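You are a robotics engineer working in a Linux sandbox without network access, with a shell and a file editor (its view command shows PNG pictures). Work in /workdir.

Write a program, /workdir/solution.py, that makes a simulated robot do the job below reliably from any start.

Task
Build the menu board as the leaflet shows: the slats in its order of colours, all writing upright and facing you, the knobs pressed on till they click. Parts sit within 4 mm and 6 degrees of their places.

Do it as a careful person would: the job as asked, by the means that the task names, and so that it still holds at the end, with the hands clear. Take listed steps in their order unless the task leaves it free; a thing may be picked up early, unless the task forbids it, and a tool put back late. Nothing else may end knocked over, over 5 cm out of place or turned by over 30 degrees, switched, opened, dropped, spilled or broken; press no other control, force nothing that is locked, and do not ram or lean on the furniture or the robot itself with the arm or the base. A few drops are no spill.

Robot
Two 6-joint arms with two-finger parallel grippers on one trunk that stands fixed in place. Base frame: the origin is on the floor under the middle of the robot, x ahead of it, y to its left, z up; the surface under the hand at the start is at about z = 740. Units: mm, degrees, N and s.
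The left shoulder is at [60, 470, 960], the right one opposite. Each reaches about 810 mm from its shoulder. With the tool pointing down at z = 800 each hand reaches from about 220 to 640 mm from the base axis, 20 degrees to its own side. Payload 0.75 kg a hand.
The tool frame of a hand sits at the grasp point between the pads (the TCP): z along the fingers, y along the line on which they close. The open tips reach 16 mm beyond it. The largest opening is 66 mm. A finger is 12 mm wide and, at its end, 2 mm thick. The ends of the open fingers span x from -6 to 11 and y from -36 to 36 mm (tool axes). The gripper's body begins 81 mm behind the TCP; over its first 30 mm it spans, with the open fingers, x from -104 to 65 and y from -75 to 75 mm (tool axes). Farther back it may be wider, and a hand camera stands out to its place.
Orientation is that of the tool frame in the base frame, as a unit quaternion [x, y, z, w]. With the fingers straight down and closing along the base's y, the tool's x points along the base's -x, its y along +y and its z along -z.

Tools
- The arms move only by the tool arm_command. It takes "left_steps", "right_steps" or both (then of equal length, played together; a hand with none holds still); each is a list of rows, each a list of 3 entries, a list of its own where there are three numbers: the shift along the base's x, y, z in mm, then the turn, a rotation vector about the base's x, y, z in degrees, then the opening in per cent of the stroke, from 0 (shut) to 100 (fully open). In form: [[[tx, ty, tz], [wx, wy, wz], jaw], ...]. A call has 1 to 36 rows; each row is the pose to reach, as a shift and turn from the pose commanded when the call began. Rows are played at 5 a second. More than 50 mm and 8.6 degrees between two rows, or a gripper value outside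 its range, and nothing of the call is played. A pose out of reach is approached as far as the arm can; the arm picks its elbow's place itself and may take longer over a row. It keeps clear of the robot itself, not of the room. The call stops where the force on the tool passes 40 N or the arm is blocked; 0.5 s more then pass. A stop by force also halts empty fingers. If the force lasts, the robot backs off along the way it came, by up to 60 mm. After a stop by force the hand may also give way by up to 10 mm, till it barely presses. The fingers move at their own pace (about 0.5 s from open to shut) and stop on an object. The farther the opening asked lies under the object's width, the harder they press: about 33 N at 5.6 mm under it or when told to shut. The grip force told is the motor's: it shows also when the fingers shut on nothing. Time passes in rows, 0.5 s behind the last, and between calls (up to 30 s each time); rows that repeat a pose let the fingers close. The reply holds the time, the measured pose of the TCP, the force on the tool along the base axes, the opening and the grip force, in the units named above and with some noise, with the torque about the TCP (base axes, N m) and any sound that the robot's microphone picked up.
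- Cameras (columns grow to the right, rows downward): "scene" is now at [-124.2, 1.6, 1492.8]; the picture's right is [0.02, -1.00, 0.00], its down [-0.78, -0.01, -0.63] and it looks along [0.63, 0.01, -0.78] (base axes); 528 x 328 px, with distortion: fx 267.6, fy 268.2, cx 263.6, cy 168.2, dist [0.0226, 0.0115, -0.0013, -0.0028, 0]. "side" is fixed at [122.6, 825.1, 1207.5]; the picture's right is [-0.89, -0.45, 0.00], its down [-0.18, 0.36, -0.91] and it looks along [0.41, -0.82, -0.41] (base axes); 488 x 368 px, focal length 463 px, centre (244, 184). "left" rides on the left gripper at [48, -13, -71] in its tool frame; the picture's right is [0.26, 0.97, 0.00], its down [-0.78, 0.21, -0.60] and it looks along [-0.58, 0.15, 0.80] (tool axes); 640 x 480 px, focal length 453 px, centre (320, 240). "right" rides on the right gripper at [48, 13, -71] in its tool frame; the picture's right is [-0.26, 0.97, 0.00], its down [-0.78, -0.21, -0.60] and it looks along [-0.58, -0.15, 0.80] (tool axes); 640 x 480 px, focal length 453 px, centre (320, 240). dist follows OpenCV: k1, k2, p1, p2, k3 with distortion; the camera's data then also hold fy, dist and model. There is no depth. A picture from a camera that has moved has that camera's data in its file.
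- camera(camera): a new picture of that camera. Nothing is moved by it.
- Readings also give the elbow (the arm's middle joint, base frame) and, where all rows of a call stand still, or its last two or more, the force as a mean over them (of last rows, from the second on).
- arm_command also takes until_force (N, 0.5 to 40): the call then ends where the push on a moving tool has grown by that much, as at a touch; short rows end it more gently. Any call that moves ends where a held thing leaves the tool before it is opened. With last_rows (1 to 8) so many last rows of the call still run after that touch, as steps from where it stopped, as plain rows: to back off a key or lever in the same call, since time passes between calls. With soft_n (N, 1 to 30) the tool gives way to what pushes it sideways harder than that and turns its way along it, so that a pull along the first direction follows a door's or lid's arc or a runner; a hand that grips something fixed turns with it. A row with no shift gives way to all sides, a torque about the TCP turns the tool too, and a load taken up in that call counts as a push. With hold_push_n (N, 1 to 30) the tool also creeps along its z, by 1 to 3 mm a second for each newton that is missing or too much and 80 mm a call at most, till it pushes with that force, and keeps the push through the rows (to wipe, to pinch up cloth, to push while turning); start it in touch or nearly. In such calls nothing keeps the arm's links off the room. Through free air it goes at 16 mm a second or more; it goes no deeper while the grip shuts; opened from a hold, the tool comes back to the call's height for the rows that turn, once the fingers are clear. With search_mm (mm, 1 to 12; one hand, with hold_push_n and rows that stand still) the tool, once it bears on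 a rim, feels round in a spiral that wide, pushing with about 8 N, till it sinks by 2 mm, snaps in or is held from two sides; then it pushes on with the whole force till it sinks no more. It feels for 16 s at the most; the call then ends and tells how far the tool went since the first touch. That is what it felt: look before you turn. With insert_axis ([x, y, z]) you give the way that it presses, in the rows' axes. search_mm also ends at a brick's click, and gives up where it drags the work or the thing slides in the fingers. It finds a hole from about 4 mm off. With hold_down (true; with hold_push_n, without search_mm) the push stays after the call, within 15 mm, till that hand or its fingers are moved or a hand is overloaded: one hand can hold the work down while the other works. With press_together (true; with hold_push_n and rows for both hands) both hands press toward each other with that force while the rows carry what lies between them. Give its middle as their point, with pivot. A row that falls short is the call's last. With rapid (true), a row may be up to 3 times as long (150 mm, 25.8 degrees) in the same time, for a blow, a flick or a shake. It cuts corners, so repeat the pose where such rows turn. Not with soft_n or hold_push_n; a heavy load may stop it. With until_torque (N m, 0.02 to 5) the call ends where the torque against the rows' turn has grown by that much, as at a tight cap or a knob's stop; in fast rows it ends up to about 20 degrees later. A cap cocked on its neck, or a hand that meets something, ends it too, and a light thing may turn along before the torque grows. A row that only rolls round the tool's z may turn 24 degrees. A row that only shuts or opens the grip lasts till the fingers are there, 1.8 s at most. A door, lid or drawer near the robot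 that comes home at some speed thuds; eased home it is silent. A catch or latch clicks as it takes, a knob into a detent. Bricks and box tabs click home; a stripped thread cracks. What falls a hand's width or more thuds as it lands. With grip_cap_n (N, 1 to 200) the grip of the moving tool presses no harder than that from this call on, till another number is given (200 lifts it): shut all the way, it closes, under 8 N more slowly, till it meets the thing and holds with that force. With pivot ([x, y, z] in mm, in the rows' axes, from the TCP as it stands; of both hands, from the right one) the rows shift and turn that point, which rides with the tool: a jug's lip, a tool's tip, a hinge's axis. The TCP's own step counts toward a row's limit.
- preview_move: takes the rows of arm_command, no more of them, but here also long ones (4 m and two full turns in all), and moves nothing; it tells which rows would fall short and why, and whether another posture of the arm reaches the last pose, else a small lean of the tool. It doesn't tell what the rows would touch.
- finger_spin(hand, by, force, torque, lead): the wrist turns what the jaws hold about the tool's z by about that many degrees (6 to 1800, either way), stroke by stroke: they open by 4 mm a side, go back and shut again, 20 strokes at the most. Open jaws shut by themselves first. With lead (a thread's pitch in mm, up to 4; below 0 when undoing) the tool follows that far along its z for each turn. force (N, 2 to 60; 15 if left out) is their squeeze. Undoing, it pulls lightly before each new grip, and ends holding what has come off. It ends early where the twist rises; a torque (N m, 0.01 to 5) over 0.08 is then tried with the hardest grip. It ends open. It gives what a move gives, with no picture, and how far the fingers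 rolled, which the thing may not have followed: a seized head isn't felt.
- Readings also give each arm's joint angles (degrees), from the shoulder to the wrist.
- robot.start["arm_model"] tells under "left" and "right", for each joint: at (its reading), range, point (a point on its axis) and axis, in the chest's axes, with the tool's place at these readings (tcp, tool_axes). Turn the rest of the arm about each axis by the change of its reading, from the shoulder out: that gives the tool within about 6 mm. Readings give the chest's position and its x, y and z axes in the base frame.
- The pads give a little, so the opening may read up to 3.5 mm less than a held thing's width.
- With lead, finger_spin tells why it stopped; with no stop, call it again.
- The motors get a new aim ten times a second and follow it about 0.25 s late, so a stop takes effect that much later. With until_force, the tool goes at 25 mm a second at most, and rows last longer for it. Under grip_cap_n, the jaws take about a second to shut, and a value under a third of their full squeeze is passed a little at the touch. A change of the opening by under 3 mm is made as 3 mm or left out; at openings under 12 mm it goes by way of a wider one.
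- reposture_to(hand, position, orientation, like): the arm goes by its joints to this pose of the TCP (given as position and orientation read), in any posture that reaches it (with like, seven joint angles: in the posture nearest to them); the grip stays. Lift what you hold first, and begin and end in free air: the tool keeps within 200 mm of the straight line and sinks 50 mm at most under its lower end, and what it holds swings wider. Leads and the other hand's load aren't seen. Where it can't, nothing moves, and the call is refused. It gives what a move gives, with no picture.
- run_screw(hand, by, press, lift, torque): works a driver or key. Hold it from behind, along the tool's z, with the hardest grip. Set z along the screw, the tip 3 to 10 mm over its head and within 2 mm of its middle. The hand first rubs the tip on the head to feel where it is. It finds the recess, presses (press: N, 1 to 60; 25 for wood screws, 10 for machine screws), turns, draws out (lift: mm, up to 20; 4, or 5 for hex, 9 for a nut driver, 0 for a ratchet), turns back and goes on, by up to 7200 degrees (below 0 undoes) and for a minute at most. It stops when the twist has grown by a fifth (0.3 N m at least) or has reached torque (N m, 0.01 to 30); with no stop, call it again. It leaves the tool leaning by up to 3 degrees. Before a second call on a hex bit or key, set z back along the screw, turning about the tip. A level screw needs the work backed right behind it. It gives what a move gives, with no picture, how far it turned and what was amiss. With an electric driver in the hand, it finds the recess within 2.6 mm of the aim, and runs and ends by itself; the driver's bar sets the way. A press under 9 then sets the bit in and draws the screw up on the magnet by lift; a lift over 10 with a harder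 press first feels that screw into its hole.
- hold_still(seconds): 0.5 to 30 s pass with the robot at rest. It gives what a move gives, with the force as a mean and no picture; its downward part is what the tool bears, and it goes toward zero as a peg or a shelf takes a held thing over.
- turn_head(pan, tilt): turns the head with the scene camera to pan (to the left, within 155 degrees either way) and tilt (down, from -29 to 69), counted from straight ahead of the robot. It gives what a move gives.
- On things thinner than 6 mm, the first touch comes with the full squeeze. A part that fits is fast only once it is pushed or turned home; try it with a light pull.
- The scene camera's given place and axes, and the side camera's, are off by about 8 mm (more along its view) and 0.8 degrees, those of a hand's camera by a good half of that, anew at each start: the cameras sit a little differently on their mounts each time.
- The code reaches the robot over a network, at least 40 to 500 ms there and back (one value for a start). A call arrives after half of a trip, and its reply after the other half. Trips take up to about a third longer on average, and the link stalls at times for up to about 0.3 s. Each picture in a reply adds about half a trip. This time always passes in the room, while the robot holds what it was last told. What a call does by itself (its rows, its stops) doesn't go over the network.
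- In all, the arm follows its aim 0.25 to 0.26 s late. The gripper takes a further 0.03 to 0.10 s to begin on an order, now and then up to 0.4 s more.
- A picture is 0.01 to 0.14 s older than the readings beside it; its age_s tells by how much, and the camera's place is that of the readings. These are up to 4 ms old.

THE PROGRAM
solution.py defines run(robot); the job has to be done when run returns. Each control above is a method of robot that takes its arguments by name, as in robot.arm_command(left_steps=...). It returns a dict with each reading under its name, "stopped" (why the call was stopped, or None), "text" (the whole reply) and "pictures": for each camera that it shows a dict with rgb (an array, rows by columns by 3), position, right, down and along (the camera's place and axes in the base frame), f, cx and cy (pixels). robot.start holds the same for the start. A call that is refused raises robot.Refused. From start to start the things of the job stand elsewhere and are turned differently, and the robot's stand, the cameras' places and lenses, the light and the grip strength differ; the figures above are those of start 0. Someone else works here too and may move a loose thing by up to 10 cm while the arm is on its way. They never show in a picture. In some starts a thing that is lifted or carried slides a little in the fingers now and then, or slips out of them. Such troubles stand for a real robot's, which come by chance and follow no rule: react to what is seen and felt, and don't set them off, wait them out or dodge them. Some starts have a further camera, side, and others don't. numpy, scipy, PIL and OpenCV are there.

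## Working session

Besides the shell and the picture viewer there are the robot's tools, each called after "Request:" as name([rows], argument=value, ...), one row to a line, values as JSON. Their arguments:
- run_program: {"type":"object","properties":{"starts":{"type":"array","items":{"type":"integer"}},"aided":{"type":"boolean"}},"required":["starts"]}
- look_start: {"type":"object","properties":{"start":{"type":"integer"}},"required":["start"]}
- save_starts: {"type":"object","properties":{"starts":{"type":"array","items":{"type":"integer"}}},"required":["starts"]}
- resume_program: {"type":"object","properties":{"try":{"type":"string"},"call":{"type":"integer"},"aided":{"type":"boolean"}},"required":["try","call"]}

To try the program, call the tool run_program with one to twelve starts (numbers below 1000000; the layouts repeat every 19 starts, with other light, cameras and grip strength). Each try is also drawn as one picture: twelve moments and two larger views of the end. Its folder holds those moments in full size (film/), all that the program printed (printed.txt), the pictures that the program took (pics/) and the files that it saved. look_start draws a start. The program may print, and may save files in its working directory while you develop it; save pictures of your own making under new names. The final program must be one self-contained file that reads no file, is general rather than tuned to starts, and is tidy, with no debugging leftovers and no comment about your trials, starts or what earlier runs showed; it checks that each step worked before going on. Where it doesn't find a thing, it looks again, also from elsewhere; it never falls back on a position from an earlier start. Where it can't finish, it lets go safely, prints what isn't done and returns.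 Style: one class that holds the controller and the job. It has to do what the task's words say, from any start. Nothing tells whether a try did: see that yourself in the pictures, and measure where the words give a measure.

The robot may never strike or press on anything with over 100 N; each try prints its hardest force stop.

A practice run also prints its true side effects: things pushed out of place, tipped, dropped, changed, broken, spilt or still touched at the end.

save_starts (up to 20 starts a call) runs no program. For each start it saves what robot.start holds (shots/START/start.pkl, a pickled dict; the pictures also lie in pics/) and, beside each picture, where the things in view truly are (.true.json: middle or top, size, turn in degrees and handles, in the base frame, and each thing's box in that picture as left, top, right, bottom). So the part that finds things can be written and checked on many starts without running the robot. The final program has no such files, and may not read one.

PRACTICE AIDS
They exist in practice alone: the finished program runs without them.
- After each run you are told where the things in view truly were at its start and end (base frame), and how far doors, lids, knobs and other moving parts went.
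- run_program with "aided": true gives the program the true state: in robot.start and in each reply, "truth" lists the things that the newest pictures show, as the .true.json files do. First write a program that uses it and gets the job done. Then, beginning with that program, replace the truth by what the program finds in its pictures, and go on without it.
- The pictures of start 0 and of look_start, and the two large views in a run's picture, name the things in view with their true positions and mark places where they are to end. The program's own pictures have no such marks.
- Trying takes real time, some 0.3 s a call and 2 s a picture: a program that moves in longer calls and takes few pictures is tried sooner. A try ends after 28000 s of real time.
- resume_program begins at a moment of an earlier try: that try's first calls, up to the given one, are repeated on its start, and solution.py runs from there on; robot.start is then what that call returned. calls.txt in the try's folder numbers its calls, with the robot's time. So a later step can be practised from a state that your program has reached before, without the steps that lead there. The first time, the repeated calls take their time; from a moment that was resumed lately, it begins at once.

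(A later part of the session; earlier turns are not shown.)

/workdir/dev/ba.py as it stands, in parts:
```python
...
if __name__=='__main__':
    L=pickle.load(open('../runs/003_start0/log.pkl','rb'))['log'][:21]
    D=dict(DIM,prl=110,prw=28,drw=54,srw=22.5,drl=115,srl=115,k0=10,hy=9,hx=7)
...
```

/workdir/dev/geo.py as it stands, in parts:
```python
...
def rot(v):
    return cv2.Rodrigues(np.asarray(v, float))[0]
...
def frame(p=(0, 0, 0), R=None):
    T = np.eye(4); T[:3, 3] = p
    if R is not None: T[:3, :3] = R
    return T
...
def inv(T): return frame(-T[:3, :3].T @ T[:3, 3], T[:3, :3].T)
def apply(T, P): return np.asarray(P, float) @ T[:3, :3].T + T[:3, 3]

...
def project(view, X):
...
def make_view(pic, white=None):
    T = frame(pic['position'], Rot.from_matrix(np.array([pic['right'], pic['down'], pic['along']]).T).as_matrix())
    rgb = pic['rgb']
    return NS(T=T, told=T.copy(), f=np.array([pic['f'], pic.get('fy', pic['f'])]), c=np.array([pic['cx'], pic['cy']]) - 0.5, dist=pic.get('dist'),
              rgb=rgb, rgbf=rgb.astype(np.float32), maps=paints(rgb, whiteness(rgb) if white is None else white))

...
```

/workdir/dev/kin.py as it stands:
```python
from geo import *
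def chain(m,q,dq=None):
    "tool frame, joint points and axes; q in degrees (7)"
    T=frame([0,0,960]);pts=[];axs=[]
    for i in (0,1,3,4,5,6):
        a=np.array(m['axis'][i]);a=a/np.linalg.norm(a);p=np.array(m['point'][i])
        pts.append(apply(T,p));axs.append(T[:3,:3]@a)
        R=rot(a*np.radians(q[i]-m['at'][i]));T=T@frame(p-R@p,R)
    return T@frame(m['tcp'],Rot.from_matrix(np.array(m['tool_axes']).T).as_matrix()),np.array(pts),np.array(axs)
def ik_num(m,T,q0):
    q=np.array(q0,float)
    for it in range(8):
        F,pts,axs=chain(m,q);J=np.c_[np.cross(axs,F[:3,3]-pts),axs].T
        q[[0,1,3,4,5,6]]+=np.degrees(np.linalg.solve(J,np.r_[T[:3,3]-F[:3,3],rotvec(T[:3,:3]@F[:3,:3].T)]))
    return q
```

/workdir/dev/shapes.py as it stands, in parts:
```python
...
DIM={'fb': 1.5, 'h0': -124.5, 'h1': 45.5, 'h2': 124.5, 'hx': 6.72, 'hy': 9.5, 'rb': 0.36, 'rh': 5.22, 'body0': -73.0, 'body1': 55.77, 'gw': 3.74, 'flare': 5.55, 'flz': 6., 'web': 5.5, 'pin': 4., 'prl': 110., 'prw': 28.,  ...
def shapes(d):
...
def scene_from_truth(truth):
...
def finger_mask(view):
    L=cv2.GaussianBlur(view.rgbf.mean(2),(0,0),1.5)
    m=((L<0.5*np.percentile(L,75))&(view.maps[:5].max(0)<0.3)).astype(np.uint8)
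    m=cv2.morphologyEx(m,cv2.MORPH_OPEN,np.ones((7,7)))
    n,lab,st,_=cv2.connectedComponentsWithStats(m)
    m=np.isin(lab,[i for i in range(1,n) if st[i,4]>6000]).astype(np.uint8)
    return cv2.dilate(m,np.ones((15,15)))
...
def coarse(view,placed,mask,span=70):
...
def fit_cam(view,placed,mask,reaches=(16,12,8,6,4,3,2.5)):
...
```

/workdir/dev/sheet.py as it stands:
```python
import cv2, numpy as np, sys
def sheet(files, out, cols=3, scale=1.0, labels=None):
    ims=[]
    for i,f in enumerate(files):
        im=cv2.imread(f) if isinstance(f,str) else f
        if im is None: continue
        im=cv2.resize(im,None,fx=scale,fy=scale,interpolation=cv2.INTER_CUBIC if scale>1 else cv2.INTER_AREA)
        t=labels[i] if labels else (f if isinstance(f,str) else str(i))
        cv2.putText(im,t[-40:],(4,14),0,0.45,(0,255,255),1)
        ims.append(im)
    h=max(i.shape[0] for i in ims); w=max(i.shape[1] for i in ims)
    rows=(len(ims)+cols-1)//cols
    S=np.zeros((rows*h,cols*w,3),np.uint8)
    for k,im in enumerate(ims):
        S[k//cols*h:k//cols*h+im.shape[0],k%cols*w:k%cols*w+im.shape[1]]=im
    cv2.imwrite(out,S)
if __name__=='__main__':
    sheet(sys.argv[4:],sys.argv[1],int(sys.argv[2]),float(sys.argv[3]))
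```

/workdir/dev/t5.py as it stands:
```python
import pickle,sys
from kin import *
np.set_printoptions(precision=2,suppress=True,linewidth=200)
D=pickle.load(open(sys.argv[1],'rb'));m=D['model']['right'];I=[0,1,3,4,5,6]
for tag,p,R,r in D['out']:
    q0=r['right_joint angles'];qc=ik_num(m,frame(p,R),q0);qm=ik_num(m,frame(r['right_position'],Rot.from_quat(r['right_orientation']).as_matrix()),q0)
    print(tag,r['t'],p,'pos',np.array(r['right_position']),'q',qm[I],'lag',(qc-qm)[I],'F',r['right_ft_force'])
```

```bash
cd /workdir/dev; python3 t5.py ../runs/005_start1/log.pkl | cut -d' ' -f1- | sed 's/ q \[[^]]*\]//; s/  */ /g' | awk 'NR<=64 || NR>=120'
```

```text
arrive 5.5 [ 360. -30. 1000.] pos [360.6 -34.4 998. ] lag [ 0.81 -0.6 0.68 -1.26 -1.76 0.01] F [-4.9, -5.6, -2.1]
hold 7.3 [ 360. -30. 1000.] pos [360.9 -33.7 998.2] lag [ 0.79 -0.81 1.06 -1.26 -1.94 0.14] F [-2.8, -5.9, -1.1]
hold 9.1 [ 360. -30. 1000.] pos [360.9 -33.5 998.3] lag [ 0.77 -0.75 0.97 -1.24 -1.8 0.13] F [-3.1, -4.9, -0.8]
hold 10.9 [ 360. -30. 1000.] pos [360.9 -33.3 998.3] lag [ 0.76 -0.79 1.04 -1.24 -1.83 0.11] F [-3.5, -4.0, -1.2]
hold 12.8 [ 360. -30. 1000.] pos [361.1 -32.6 998.4] lag [ 0.73 -0.87 1.2 -1.23 -1.79 0.24] F [-1.8, -2.6, -1.0]
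hold 14.6 [ 360. -30. 1000.] pos [361.1 -32.5 998.4] lag [ 0.77 -0.88 1.2 -1.35 -1.77 0.28] F [-2.4, -2.6, -0.5]
hold 16.4 [ 360. -30. 1000.] pos [361. -32.4 998.3] lag [ 0.75 -0.88 1.19 -1.35 -1.76 0.27] F [-1.2, -3.5, 0.3]
ax2 17.4 [360. -30. 997.] pos [361.5 -31.3 997.9] lag [ 0.75 -0.99 1.83 -1.42 -2.05 0.23] F [0.0, 1.4, 2.1]
ax2 18.5 [360. -30. 994.] pos [361.8 -31. 995.9] lag [ 0.74 -0.89 1.84 -1.39 -1.93 0.24] F [-0.2, 1.9, 1.5]
ax2 19.5 [360. -30. 991.] pos [361.9 -31. 992.5] lag [ 0.75 -0.88 1.75 -1.38 -1.84 0.1 ] F [1.0, 0.6, 1.7]
ax2 20.5 [360. -30. 988.] pos [361.4 -31.3 987.7] lag [ 0.69 -0.94 1.54 -1.29 -1.81 0.08] F [1.3, 2.2, 2.6]
ax2 21.5 [360. -30. 985.] pos [361.3 -31.4 984.8] lag [ 0.69 -0.9 1.48 -1.29 -1.8 0.09] F [2.3, 0.7, 1.2]
ax2 22.5 [360. -30. 982.] pos [361.3 -31.3 982.4] lag [ 0.73 -0.9 1.58 -1.41 -1.89 0.13] F [1.6, 2.5, 1.7]
ax2 23.5 [360. -30. 979.] pos [361.5 -31.1 980.1] lag [ 0.72 -0.76 1.47 -1.38 -1.69 0.15] F [1.0, 1.1, 1.4]
ax2 24.5 [360. -30. 982.] pos [360.7 -32.2 979.7] lag [ 0.71 -0.95 1.18 -1.35 -1.8 0.15] F [-2.4, -4.1, -1.2]
ax2 25.5 [360. -30. 985.] pos [359.5 -33.2 980.3] lag [ 0.7 -0.88 0.64 -1.41 -1.67 0.32] F [-3.6, -4.3, -2.8]
ax2 26.6 [360. -30. 988.] pos [359.4 -33.3 981.5] lag [ 0.7 -0.95 0.42 -1.43 -1.49 0.35] F [-3.3, -4.1, -1.9]
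ax2 27.6 [360. -30. 991.] pos [359.2 -33.3 984.8] lag [ 0.68 -0.92 0.42 -1.42 -1.53 0.39] F [-2.9, -3.5, -1.7]
ax2 28.6 [360. -30. 994.] pos [359.2 -33.2 987.5] lag [ 0.68 -0.93 0.39 -1.43 -1.49 0.46] F [-2.9, -4.2, -2.0]
ax2 29.6 [360. -30. 997.] pos [359.1 -33.5 989.1] lag [ 0.7 -1.05 0.33 -1.47 -1.54 0.48] F [-2.4, -3.7, -2.5]
ax2 30.6 [ 360. -30. 1000.] pos [359.4 -32.6 994.5] lag [ 0.65 -0.99 0.67 -1.41 -1.6 0.46] F [-4.2, -3.4, -2.4]
ax2 31.7 [ 360. -30. 1003.] pos [359.2 -32.8 997.1] lag [ 0.65 -1.01 0.63 -1.44 -1.65 0.53] F [-3.0, -3.7, -2.3]
ax2 32.7 [ 360. -30. 1006.] pos [359.3 -32.9 999.6] lag [ 0.67 -1. 0.51 -1.44 -1.55 0.55] F [-3.4, -4.4, -2.5]
ax2 33.7 [ 360. -30. 1009.] pos [ 359.6 -32.2 1005.3] lag [ 0.63 -0.92 0.88 -1.4 -1.65 0.62] F [-3.2, -5.8, -2.7]
ax2 34.7 [ 360. -30. 1012.] pos [ 359.3 -32.5 1007.5] lag [ 0.63 -0.9 0.7 -1.42 -1.61 0.62] F [-3.7, -5.3, -3.1]
ax2 35.8 [ 360. -30. 1015.] pos [ 359.5 -32.3 1011.8] lag [ 0.68 -0.89 0.91 -1.53 -1.71 0.79] F [-4.3, -6.0, -2.3]
ax2 36.8 [ 360. -30. 1018.] pos [ 359.7 -32.1 1015.3] lag [ 0.63 -0.88 0.99 -1.39 -1.69 0.56] F [-5.8, -5.4, -2.7]
ax2 37.8 [ 360. -30. 1021.] pos [ 359.4 -32.1 1017.6] lag [ 0.6 -0.81 0.74 -1.38 -1.51 0.54] F [-5.3, -6.8, -2.4]
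ax2 38.8 [ 360. -30. 1018.] pos [ 359.6 -31.8 1017.3] lag [ 0.64 -0.97 1.52 -1.5 -2.11 0.52] F [-3.8, -4.3, -1.8]
ax2 39.8 [ 360. -30. 1015.] pos [ 361.3 -30.2 1017.2] lag [ 0.66 -1.13 2.32 -1.42 -2.18 0.5 ] F [0.6, -0.3, 2.6]
ax2 40.8 [ 360. -30. 1012.] pos [ 361.1 -30.1 1013.9] lag [ 0.68 -1.08 2.15 -1.53 -2.05 0.55] F [1.4, 0.9, 1.2]
ax2 41.8 [ 360. -30. 1009.] pos [ 360.9 -30.1 1010. ] lag [ 0.66 -1.1 2.03 -1.53 -2.01 0.4 ] F [1.8, 1.5, 1.8]
ax2 42.8 [ 360. -30. 1006.] pos [ 360.7 -30.7 1004.6] lag [ 0.65 -1.21 1.79 -1.46 -2.01 0.27] F [1.7, 2.9, 2.0]
ax2 43.9 [ 360. -30. 1003.] pos [ 360.7 -30.4 1001.5] lag [ 0.63 -1.16 1.67 -1.44 -1.83 0.27] F [1.8, 2.3, 1.8]
ax2 44.9 [ 360. -30. 1000.] pos [361.1 -30.3 998.9] lag [ 0.69 -1.11 1.65 -1.54 -1.73 0.28] F [1.1, 2.3, 1.7]
ax0 45.9 [ 358. -30. 1000.] pos [360.5 -31.1 996.1] lag [ 0.85 -1.46 1.74 -1.5 -1.85 0.54] F [2.7, 4.6, 2.6]
ax0 46.9 [ 356. -30. 1000.] pos [359.3 -31.4 993.6] lag [ 0.92 -1.71 1.71 -1.43 -1.81 0.54] F [3.8, 5.1, 2.0]
ax0 47.9 [ 354. -30. 1000.] pos [356.9 -31.7 989.6] lag [ 0.93 -1.97 1.39 -1.51 -1.7 0.7 ] F [5.4, 6.4, 1.6]
ax0 48.9 [ 352. -30. 1000.] pos [354.8 -31.8 988.6] lag [ 0.94 -2.03 1.3 -1.54 -1.67 0.8 ] F [5.4, 7.1, 1.3]
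ax0 49.9 [ 350. -30. 1000.] pos [352.6 -31.9 989.1] lag [ 0.94 -1.96 1.28 -1.54 -1.7 0.8 ] F [5.9, 7.4, 0.9]
ax0 50.9 [ 348. -30. 1000.] pos [350.5 -31. 989.6] lag [ 0.87 -2.12 1.63 -1.54 -1.88 0.72] F [4.3, 6.3, 0.6]
ax0 51.9 [ 346. -30. 1000.] pos [349.2 -31.2 989.2] lag [ 0.96 -2.17 1.63 -1.56 -1.84 0.81] F [5.1, 5.7, 1.1]
ax0 53.0 [ 348. -30. 1000.] pos [349.1 -31.1 989.3] lag [ 0.75 -1.89 1.18 -1.53 -1.66 0.62] F [2.2, 2.2, -1.3]
ax0 54.1 [ 350. -30. 1000.] pos [348.6 -31.5 989.4] lag [ 0.55 -1.54 0.64 -1.53 -1.55 0.44] F [-1.7, -1.0, -1.7]
ax0 55.1 [ 352. -30. 1000.] pos [349. -31.3 991.9] lag [ 0.38 -1.25 0.63 -1.48 -1.69 0.23] F [-2.7, -3.2, -2.1]
ax0 56.1 [ 354. -30. 1000.] pos [349.7 -31.2 992.6] lag [ 0.25 -1. 0.32 -1.45 -1.53 0.27] F [-2.8, -3.6, -1.0]
ax0 57.1 [ 356. -30. 1000.] pos [351.2 -30.7 996. ] lag [ 0.18 -0.61 0.3 -1.48 -1.4 0.1 ] F [-4.4, -3.6, -1.4]
ax0 58.1 [ 358. -30. 1000.] pos [353.9 -30.1 997.5] lag [ 0.2 -0.76 0.82 -1.46 -1.67 0.07] F [-5.0, -5.7, -2.6]
ax0 59.2 [ 360. -30. 1000.] pos [355.9 -30.4 997.3] lag [ 0.22 -0.7 0.69 -1.45 -1.61 0.09] F [-4.3, -5.8, -1.8]
ax0 60.2 [ 362. -30. 1000.] pos [358.2 -30.7 998. ] lag [ 0.26 -0.59 0.63 -1.44 -1.56 0.12] F [-5.9, -5.8, -1.3]
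ax0 61.2 [ 364. -30. 1000.] pos [360.2 -29.9 998.3] lag [ 0.2 -0.77 1. -1.43 -1.74 0.04] F [-4.0, -6.1, -2.4]
ax0 62.2 [ 366. -30. 1000.] pos [362.2 -30.2 997.8] lag [ 0.18 -0.83 1.02 -1.32 -1.83 0.01] F [-4.6, -5.7, -2.4]
ax0 63.2 [ 368. -30. 1000.] pos [363.6 -30.2 997.8] lag [ 0.17 -0.61 0.64 -1.41 -1.54 0.02] F [-4.6, -5.5, -2.1]
ax0 64.2 [ 370. -30. 1000.] pos [366.1 -30.4 997.9] lag [ 0.22 -0.66 0.74 -1.42 -1.61 0.06] F [-5.1, -6.2, -3.1]
ax0 65.2 [ 372. -30. 1000.] pos [368.3 -30.5 998.2] lag [ 0.25 -0.8 1.06 -1.43 -1.91 0.13] F [-5.7, -5.5, -1.9]
ax0 66.2 [ 374. -30. 1000.] pos [370.7 -30.6 997.1] lag [ 0.29 -0.84 0.91 -1.43 -1.74 0.19] F [-5.2, -6.1, -2.3]
ax0 67.3 [ 372. -30. 1000.] pos [371. -30.7 997.2] lag [ 0.5 -1.2 1.55 -1.45 -2.02 0.29] F [-1.4, -1.7, -0.1]
ax0 68.3 [ 370. -30. 1000.] pos [371.3 -30.4 996.6] lag [ 0.64 -1.54 2.02 -1.34 -2.07 0.42] F [2.2, 2.2, 0.5]
ax0 69.3 [ 368. -30. 1000.] pos [370.6 -30.9 994.4] lag [ 0.84 -1.81 2.06 -1.51 -2.07 0.64] F [3.4, 3.5, 0.8]
ax0 70.3 [ 366. -30. 1000.] pos [370.1 -31.8 991.4] lag [ 1.01 -2.15 2.08 -1.45 -2.13 0.59] F [3.8, 4.5, 1.7]
ax0 71.3 [ 364. -30. 1000.] pos [367.8 -30.7 990.3] lag [ 0.92 -2.41 2.33 -1.47 -2.2 0.59] F [5.7, 5.4, 2.2]
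ax0 72.4 [ 362. -30. 1000.] pos [365.6 -30.9 987.8] lag [ 0.92 -2.4 1.83 -1.49 -1.83 0.57] F [5.6, 7.0, 1.5]
ax0 73.4 [ 360. -30. 1000.] pos [363.5 -31. 988.1] lag [ 0.93 -2.35 1.79 -1.5 -1.84 0.58] F [5.4, 6.8, 1.8]
ax1 74.4 [ 360. -32. 1000.] pos [362.5 -32.4 988.1] lag [ 0.8 -2.31 1.7 -1.48 -1.78 0.46] F [5.6, 6.2, 1.3]
rot1 131.8 [ 360. -30. 1000.] pos [357.9 -31.6 993.3] lag [ 0.42 -0.99 0.45 -1.33 -1.39 0.29] F [-3.1, -3.3, -1.8]
rot1 132.8 [ 360. -30. 1000.] pos [357.3 -31.1 998.2] lag [ 0.31 -0.82 1.08 -1.24 -1.93 0.3 ] F [-4.8, -5.8, -2.1]
rot1 133.8 [ 360. -30. 1000.] pos [356.5 -30.7 998.1] lag [ 0.19 -0.66 0.77 -1.17 -1.64 0.25] F [-5.0, -6.1, -2.1]
rot1 134.9 [ 360. -30. 1000.] pos [356.8 -30.6 997.7] lag [ 0.22 -0.48 0.36 -1.22 -1.15 0.38] F [-4.6, -5.8, -2.3]
rot1 135.9 [ 360. -30. 1000.] pos [357. -30.2 998.2] lag [ 0.11 -0.71 0.87 -0.95 -1.52 0.19] F [-5.3, -6.1, -2.0]
rot1 136.9 [ 360. -30. 1000.] pos [358.5 -29.6 998.3] lag [ 0.44 -1.03 1.38 -1.58 -1.7 0.36] F [2.0, 2.5, 1.7]
rot1 137.9 [ 360. -30. 1000.] pos [361.2 -30.4 995.1] lag [ 0.62 -1.41 1.47 -1.32 -1.6 0.37] F [3.8, 4.1, 1.4]
rot1 138.9 [ 360. -30. 1000.] pos [362.8 -31.4 992.6] lag [ 0.82 -1.67 1.47 -1.3 -1.63 0.54] F [5.5, 5.3, 2.1]
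down2 140.1 [360. -30. 910.] pos [361.7 -32.6 915.5] lag [ 0.74 -0.01 1.09 -1.13 -1.88 0.33] F [1.5, 0.5, 1.1]
hold 141.9 [360. -30. 910.] pos [361.5 -32.4 914.2] lag [ 0.71 -0.09 0.96 -1.14 -1.68 0.33] F [0.5, 0.8, 1.2]
up2 143.2 [ 360. -30. 1000.] pos [360.5 -32.6 986.6] lag [ 0.7 -1.77 0.55 -1.29 -1.42 0.57] F [0.2, 0.0, -2.8]
hold 145.0 [ 360. -30. 1000.] pos [360.1 -32.8 987.9] lag [ 0.68 -1.67 0.62 -1.3 -1.59 0.61] F [1.4, 0.0, -2.0]
down10 147.8 [360. -30. 910.] pos [360.3 -33. 913.7] lag [ 0.64 0.22 0.33 -1.14 -1.24 0.47] F [0.7, 0.6, 2.6]
hold 149.6 [360. -30. 910.] pos [360.4 -32.7 912.5] lag [ 0.63 0.1 0.29 -1.15 -1.08 0.4 ] F [1.4, 0.6, 1.4]
up10 152.4 [ 360. -30. 1000.] pos [359.7 -32.5 983.8] lag [ 0.6 -1.98 0.4 -1.22 -1.4 0.49] F [0.2, -0.2, -3.1]
hold 154.2 [ 360. -30. 1000.] pos [359.7 -32.2 984.8] lag [ 0.61 -1.94 0.5 -1.32 -1.43 0.67] F [0.5, 1.1, -1.9]
down30 161.1 [360. -30. 910.] pos [360.7 -31.4 913.1] lag [ 0.57 -0.22 0.98 -1.15 -1.57 0.54] F [0.4, 0.3, 2.3]
hold 162.9 [360. -30. 910.] pos [360.6 -31.6 912.6] lag [ 0.62 -0.19 0.82 -1.28 -1.43 0.64] F [0.0, -0.6, 1.3]
up30 169.7 [ 360. -30. 1000.] pos [359.4 -32.1 984.4] lag [ 0.58 -1.91 0.38 -1.32 -1.33 0.65] F [0.2, 0.0, -2.1]
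hold 171.5 [ 360. -30. 1000.] pos [359.7 -31.8 985.8] lag [ 0.58 -1.92 0.66 -1.3 -1.48 0.62] F [-0.1, 0.3, -1.9]
go 172.7 [360. -60. 940.] pos [358.1 -60.6 930.4] lag [ 0.32 -1.67 0.97 -1.13 -1.63 0.41] F [4.9, 5.3, -0.4]
go 174.0 [ 360. -30. 1000.] pos [360.4 -31.9 997.7] lag [ 0.66 -0.8 0.93 -1.34 -1.47 0.53] F [-3.5, -5.5, -1.4]
dither 176.6 [ 360. -30. 1000.] pos [360.8 -31.7 990.8] lag [ 0.64 -1.51 0.87 -1.21 -1.42 0.55] F [2.3, 2.7, 0.1]
go 177.8 [360. -60. 940.] pos [357.5 -60.4 930.5] lag [ 0.25 -1.62 0.91 -1.12 -1.6 0.34] F [3.6, 5.6, -0.4]
go 179.0 [ 360. -30. 1000.] pos [359. -34.3 996.3] lag [ 0.7 -0.08 -0.57 -1.36 -0.72 0.67] F [-3.8, -6.5, -1.9]
dither 181.6 [ 360. -30. 1000.] pos [361. -31.7 991.7] lag [ 0.68 -1.32 0.69 -1.29 -1.19 0.45] F [1.8, 2.4, 0.4]
```

```bash
cd /workdir/dev; cat > t6.py <<'E'
import pickle,sys
from kin import *
from scipy.optimize import least_squares
np.set_printoptions(precision=3,suppress=True,linewidth=200)
D=pickle.load(open(sys.argv[1],'rb'));m=D['model']['right'];I=[0,1,3,4,5,6]
rows=[]
for tag,p,R,r in D['out']:
    q0=r['right_joint angles'];qm=ik_num(m,frame(r['right_position'],Rot.from_quat(r['right_orientation']).as_matrix()),q0)
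    F,pts,axs=chain(m,qm);J=np.c_[np.cross(axs,F[:3,3]-pts)/1000,axs]
    rows.append((ik_num(m,frame(p,R),q0)[I]-qm[I],J@np.r_[r['right_ft_force'],r['right_wrist_torque']],qm[I]-np.array(q0)[I]))
lag,tau,dq=map(np.array,zip(*rows))
print('q diff',dq.std(0))
for j in range(6):
    a=np.polyfit(lag[:,j],tau[:,j],1);print(j,'Nm/deg',a[0],'zero at',-a[1]/a[0],'res Nm',np.std(np.polyval(a,lag[:,j])-tau[:,j]),'tau pct',np.percentile(tau[:,j],[3,15,50,85,97]),'lag',np.percentile(lag[:,j],[3,15,50,85,97]))
print(np.c_[lag,tau][43:64].round(2))
print(m['tool_axes'],m['tcp'])
E
python3 t6.py ../runs/005_start1/log.pkl; cd ..; python3 -c "
import pickle
for s in range(8):
    st=pickle.load(open(f'shots/{s}/start.pkl','rb'))
    print([st[h+k] for h in('left','right') for k in('_orientation','_ft_force')])
"
```

```text
q diff [0.039 0.054 0.082 0.054 0.076 0.061]
0 Nm/deg -0.4335298755939701 zero at 0.5662478304779822 res Nm 0.31774640788535813 tau pct [-0.613 -0.319 -0.011  0.312  0.71 ] lag [0.185 0.249 0.644 0.861 0.965]
1 Nm/deg 0.3080292614740405 zero at -1.8077290417684784 res Nm 0.7295788231901247 tau pct [-1.09  -0.71   0.248  0.975  1.354] lag [-2.349 -2.108 -1.112 -0.667 -0.121]
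2 Nm/deg -2.133009200826538 zero at 1.1430601719540046 res Nm 1.1264743655122393 tau pct [-2.265 -1.949  0.342  1.96   2.124] lag [0.293 0.508 1.041 1.7   2.052]
3 Nm/deg -0.016650212348240843 zero at -2.122292211377706 res Nm 0.12513608454891376 tau pct [-0.234 -0.135 -0.018  0.119  0.235] lag [-1.638 -1.527 -1.419 -1.244 -1.129]
4 Nm/deg 1.2664764440673661 zero at -1.6952554560020645 res Nm 1.1547412228058207 tau pct [-1.838 -1.538 -0.04   1.457  1.601] lag [-2.123 -1.886 -1.691 -1.485 -1.162]
5 Nm/deg -0.15212763125075876 zero at 0.4237799700044229 res Nm 0.028372391829369337 tau pct [-0.074 -0.052  0.006  0.055  0.074] lag [0.011 0.13  0.417 0.668 0.809]
[[ 0.55 -1.54  0.64 -1.53 -1.55  0.44  0.43  0.82  0.88  0.15  0.37  0.03]
 [ 0.38 -1.25  0.63 -1.48 -1.69  0.23  0.21  0.92  1.44  0.04  0.82  0.05]
 [ 0.25 -1.    0.32 -1.45 -1.53  0.27  0.17  0.37  1.2   0.07  0.91  0.03]
 [ 0.18 -0.61  0.3  -1.48 -1.4   0.1   0.84  0.49  1.45  0.26  1.07  0.03]
 [ 0.2  -0.76  0.82 -1.46 -1.67  0.07  0.51  1.07  2.24  0.07  1.54  0.01]
 [ 0.22 -0.7   0.69 -1.45 -1.61  0.09  0.1   0.65  1.9  -0.06  1.43  0.06]
 [ 0.26 -0.59  0.63 -1.44 -1.56  0.12  0.75  0.33  1.9   0.24  1.6   0.1 ]
 [ 0.2  -0.77  1.   -1.43 -1.74  0.04 -0.14  0.98  2.1  -0.19  1.47  0.06]
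 [ 0.18 -0.83  1.02 -1.32 -1.83  0.01  0.28  0.97  2.08 -0.04  1.47  0.01]
 [ 0.17 -0.61  0.64 -1.41 -1.54  0.02  0.32  0.82  1.96 -0.02  1.44  0.02]
 [ 0.22 -0.66  0.74 -1.42 -1.61  0.06  0.27  1.31  2.41 -0.08  1.61  0.06]
 [ 0.25 -0.8   1.06 -1.43 -1.91  0.13  0.77  0.71  2.01  0.18  1.59  0.04]
 [ 0.29 -0.84  0.91 -1.43 -1.74  0.19  0.33  0.93  2.16 -0.03  1.62  0.05]
 [ 0.5  -1.2   1.55 -1.45 -2.02  0.29  0.09  0.04  0.49 -0.02  0.51  0.01]
 [ 0.64 -1.54  2.02 -1.34 -2.07  0.42 -0.28 -0.09 -0.65 -0.08 -0.56  0.01]
 [ 0.84 -1.81  2.06 -1.51 -2.07  0.64 -0.34 -0.21 -1.09 -0.09 -0.92 -0.06]
 [ 1.01 -2.15  2.08 -1.45 -2.13  0.59 -0.23 -0.7  -1.61 -0.01 -1.18 -0.04]
 [ 0.92 -2.41  2.33 -1.47 -2.2   0.59 -0.81 -0.86 -2.07 -0.21 -1.5  -0.02]
 [ 0.92 -2.4   1.83 -1.49 -1.83  0.57 -0.28 -0.48 -2.11  0.02 -1.74 -0.03]
 [ 0.93 -2.35  1.79 -1.5  -1.84  0.58 -0.26 -0.66 -2.17  0.06 -1.7  -0.04]
 [ 0.8  -2.31  1.7  -1.48 -1.78  0.46 -0.51 -0.42 -1.98 -0.12 -1.64 -0.07]]
[[-0.9999, -0.0032, 0.0138], [-0.0034, 0.9999, -0.0168], [-0.0138, -0.0168, -0.9998]] [321.3, -147.5, 101.2]
[[0.003, 1.0, 0.01, -0.007], [0.2, -1.0, 0.1], [-0.002, 1.0, -0.005, -0.01], [-0.2, 0.1, -0.6]]
[[0.003, 1.0, 0.01, -0.006], [0.6, -0.5, 1.2], [-0.002, 1.0, -0.009, -0.007], [0.8, -0.4, -0.3]]
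[[0.003, 1.0, 0.01, -0.007], [-0.2, -0.2, -0.2], [-0.003, 1.0, -0.007, -0.007], [0.0, 0.0, 0.8]]
[[0.002, 1.0, 0.01, -0.006], [-0.7, 0.6, 0.2], [-0.002, 1.0, -0.006, -0.009], [0.0, -0.3, -1.0]]
[[0.003, 1.0, 0.009, -0.008], [-1.1, 0.2, 0.4], [-0.001, 1.0, -0.006, -0.009], [-0.5, -1.0, 0.1]]
[[0.003, 1.0, 0.01, -0.005], [-0.8, -0.5, 0.1], [-0.002, 1.0, -0.006, -0.006], [0.3, 0.1, -0.2]]
[[0.003, 1.0, 0.01, -0.007], [0.5, -0.4, 0.3], [-0.002, 1.0, -0.007, -0.008], [0.4, -0.2, 0.8]]
[[0.002, 1.0, 0.01, -0.005], [0.4, 0.4, 0.7], [-0.002, 1.0, -0.007, -0.008], [-0.2, -0.5, 0.2]]
```

```bash
cd /workdir/dev; cat >> t6.py <<'E'
W=np.array([np.r_[r['right_ft_force'],r['right_wrist_torque']] for t,p,R,r in D['out']])
A=np.c_[lag,np.ones(len(lag))]
X=np.linalg.lstsq(A,W,rcond=None)[0];print(X);print('res',(A@X-W).std(0))
print('J',J);print('K',(J@X[:6].T))
E
python3 t6.py ../runs/005_start1/log.pkl | tail -n 21
```

```text
[[-0.9999, -0.0032, 0.0138], [-0.0034, 0.9999, -0.0168], [-0.0138, -0.0168, -0.9998]] [321.3, -147.5, 101.2]
[[ 2.59   2.047  1.255 -0.027  0.003  0.024]
 [-2.885 -3.989  0.339 -0.019 -0.007 -0.015]
 [ 6.102  7.673  4.746 -0.093  0.071  0.006]
 [ 4.583  4.772  1.328 -0.078 -0.036 -0.005]
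 [ 9.597 11.949  5.853 -0.079  0.093  0.016]
 [ 0.378 -0.588 -0.531  0.048  0.009  0.136]
 [10.459 12.231  6.046 -0.173  0.014 -0.077]]
res [1.44  1.912 0.877 0.03  0.031 0.027]
J [[-0.438  0.301  0.     0.     0.     1.   ]
 [ 0.019  0.025 -0.531 -0.797  0.604  0.   ]
 [-0.115 -0.152 -0.321 -0.797  0.604  0.   ]
 [-0.158  0.119  0.025  0.604  0.797  0.02 ]
 [-0.122 -0.157 -0.021 -0.792  0.598  0.126]
 [ 0.    -0.    -0.    -0.035  0.161 -0.986]]
K [[-0.495  0.049 -0.36  -0.577 -0.594 -0.206]
 [-0.542 -0.325 -2.094 -0.457 -2.504  0.241]
 [-0.991  0.842 -3.282 -1.642 -4.689  0.184]
 [-0.147 -0.029  0.07  -0.198  0.082 -0.104]
 [-0.637  0.978 -1.932 -1.296 -3.048  0.042]
 [-0.022  0.014  0.01   0.002  0.003 -0.135]]
```

```bash
cd /workdir/dev; cat > t7.py <<'E'
import pickle,sys
from kin import *
np.set_printoptions(precision=2,suppress=True,linewidth=200)
for s in (0,3,6):
  D=pickle.load(open(f'cal{s}.pkl','rb'))
  for h in('right','left'):
    O=[o for o in D['out'] if o['hand']==h]
    A=[];b=[];W=[];A2=[];b2=[];W2=[]
    for o in O:
        r=o['read'];R=Rot.from_quat(r[h+'_orientation']).as_matrix()
        A.append(np.c_[R,np.eye(3)]);b.append(o['told'][:3,3]-r[h+'_position']);W.append(R.T@o['told'][:3,:3])
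        T=chain(D['model'][h],r[h+'_joint angles'])[0];W2.append(T[:3,:3].T@o['told'][:3,:3]);b2.append(T[:3,3]-r[h+'_position'])
    A=np.vstack(A);b=np.concatenate(b);x=np.linalg.solve(A.T@A+np.diag([0,0,0,0,0,10]),A.T@b)
    M=Rot.from_matrix(W).mean();M2=Rot.from_matrix(W2).mean()
    print(s,h,x,(A@x-b).reshape(-1,3).std(0),M.as_rotvec(degrees=True),(M.inv()*Rot.from_matrix(W)).as_rotvec(degrees=True).std(0),(M2.inv()*Rot.from_matrix(W2)).as_rotvec(degrees=True).std(0),np.mean(b2,0),np.std(b2,0))
print(D['model']['left'])
E
python3 t7.py
```

```text
0 right [ 48.05  12.76 -70.88  -0.51  -0.27   0.01] [0.17 0.13 0.18] [-25.66 -33.43 100.83] [0.05 0.05 0.05] [0.04 0.06 0.06] [ 0.06 -0.07 -0.01] [0.22 0.24 0.3 ]
0 left [ 48.06 -12.73 -70.51   0.82  -0.19  -0.04] [0.22 0.16 0.19] [-31.18 -24.03  72.47] [0.07 0.06 0.05] [0.07 0.05 0.05] [-0.12 -0.04 -0.04] [0.26 0.22 0.26]
3 right [ 48.05  12.73 -70.88   0.44   0.61   0.  ] [0.15 0.18 0.17] [-25.72 -33.35 100.81] [0.06 0.07 0.06] [0.05 0.06 0.06] [-0.01  0.02 -0.01] [0.2  0.22 0.3 ]
3 left [ 48.22 -12.71 -70.45  -0.96  -0.25  -0.07] [0.2  0.16 0.16] [-31.19 -23.96  72.46] [0.06 0.05 0.05] [0.06 0.05 0.05] [0.05 0.03 0.01] [0.2  0.22 0.34]
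6 right [ 50.99  13.52 -68.7   -0.41   0.68   0.01] [0.15 0.1  0.15] [-25.68 -33.37 100.81] [0.05 0.04 0.05] [0.04 0.04 0.04] [-0.01  0.04 -0.04] [0.21 0.23 0.29]
6 left [ 48.09 -12.73 -70.47  -0.13  -1.05  -0.12] [0.19 0.19 0.17] [-31.15 -23.97  72.46] [0.05 0.05 0.05] [0.04 0.04 0.05] [ 0.06  0.04 -0.07] [0.22 0.24 0.25]
{'at': [53.72, 25.39, 0.0, 68.72, 0.02, 87.31, 53.37], 'range': [[-175.0, 175.0], [-104.0, 70.0], [0.0, 0.0], [2.0, 178.0], [-175.0, 175.0], [-105.0, 126.0], [-175.0, 175.0]], 'point': [[60.0, 470.0, -48.0], [60.0, 470.0, 0.0], [60.0, 470.0, 0.0], [167.9, 323.0, 245.5], [286.0, 162.1, 231.2], [345.0, 81.7, 224.0], [343.5, 83.8, 119.3]], 'axis': [[0.0, 0.0, -1.0], [0.8061, 0.5918, 0.0], [0.0, 0.0, 0.0], [0.8061, 0.5918, 0.0], [-0.5902, 0.804, 0.0717], [0.8061, 0.5918, -0.0004], [0.015, -0.0198, 0.9997]], 'slides': [False, False, False, False, False, False, False], 'tcp': [342.1, 85.7, 24.3], 'tool_axes': [[-0.9999, 0.005, 0.0143], [0.0053, 0.9998, 0.0197], [-0.0142, 0.0198, -0.9997]]}
```

```bash
cd /workdir/dev; cat > t8.py <<'E'
import pickle
from shapes import *
from sheet import sheet
L=pickle.load(open('../runs/003_start0/log.pkl','rb'))['log']
S=shapes(DIM);P=scene_from_truth(L[0]['truth']);placed=[(s,T) for n,T in P for s in S[n]]
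ims=[]
for i in (20,28,26):
    l=L[i];v=make_view(l['pic']);m=finger_mask(v);coarse(v,placed,m);fit_cam(v,placed,m)
    r=l['read'];T=frame(r['right_position'],Rot.from_quat(r['right_orientation']).as_matrix())
    # true pose of the right tool, roughly
    T=frame(T[:3,3]+[-10,7,8],rot(np.radians([0.8,-1.8,2.9]))@T[:3,:3])
    k=3;im=cv2.resize((255*(v.rgb[:,:,::-1]/255.)**0.6).astype(np.uint8),None,fx=k,fy=k,interpolation=cv2.INTER_CUBIC)
    ax=0 if i!=28 else 1
    def line(a,b,c):
        p=((project(v,apply(T,[a,b]))[0]+.5)*k).astype(int);cv2.line(im,tuple(p[0]),tuple(p[1]),c,1);return p
    e=np.eye(3)
    for z in range(20,-221,-20):
        p=line(e[ax]*-120+e[2]*z,e[ax]*80+e[2]*z,(0,0,255) if z==0 else (0,200,0));cv2.putText(im,str(z),tuple(p[1]),0,0.5,(255,0,0))
    for x in range(-120,81,20):
        p=line(e[ax]*x+e[2]*20,e[ax]*x-e[2]*220,(0,0,255) if x==0 else (0,200,0));cv2.putText(im,str(x),tuple(p[0]),0,0.5,(255,0,0))
    ims.append(im[380:1440,330:1330])
sheet(ims[:2],'a.png',2,1)
E
python3 t8.py
```

```text
(no output)
```

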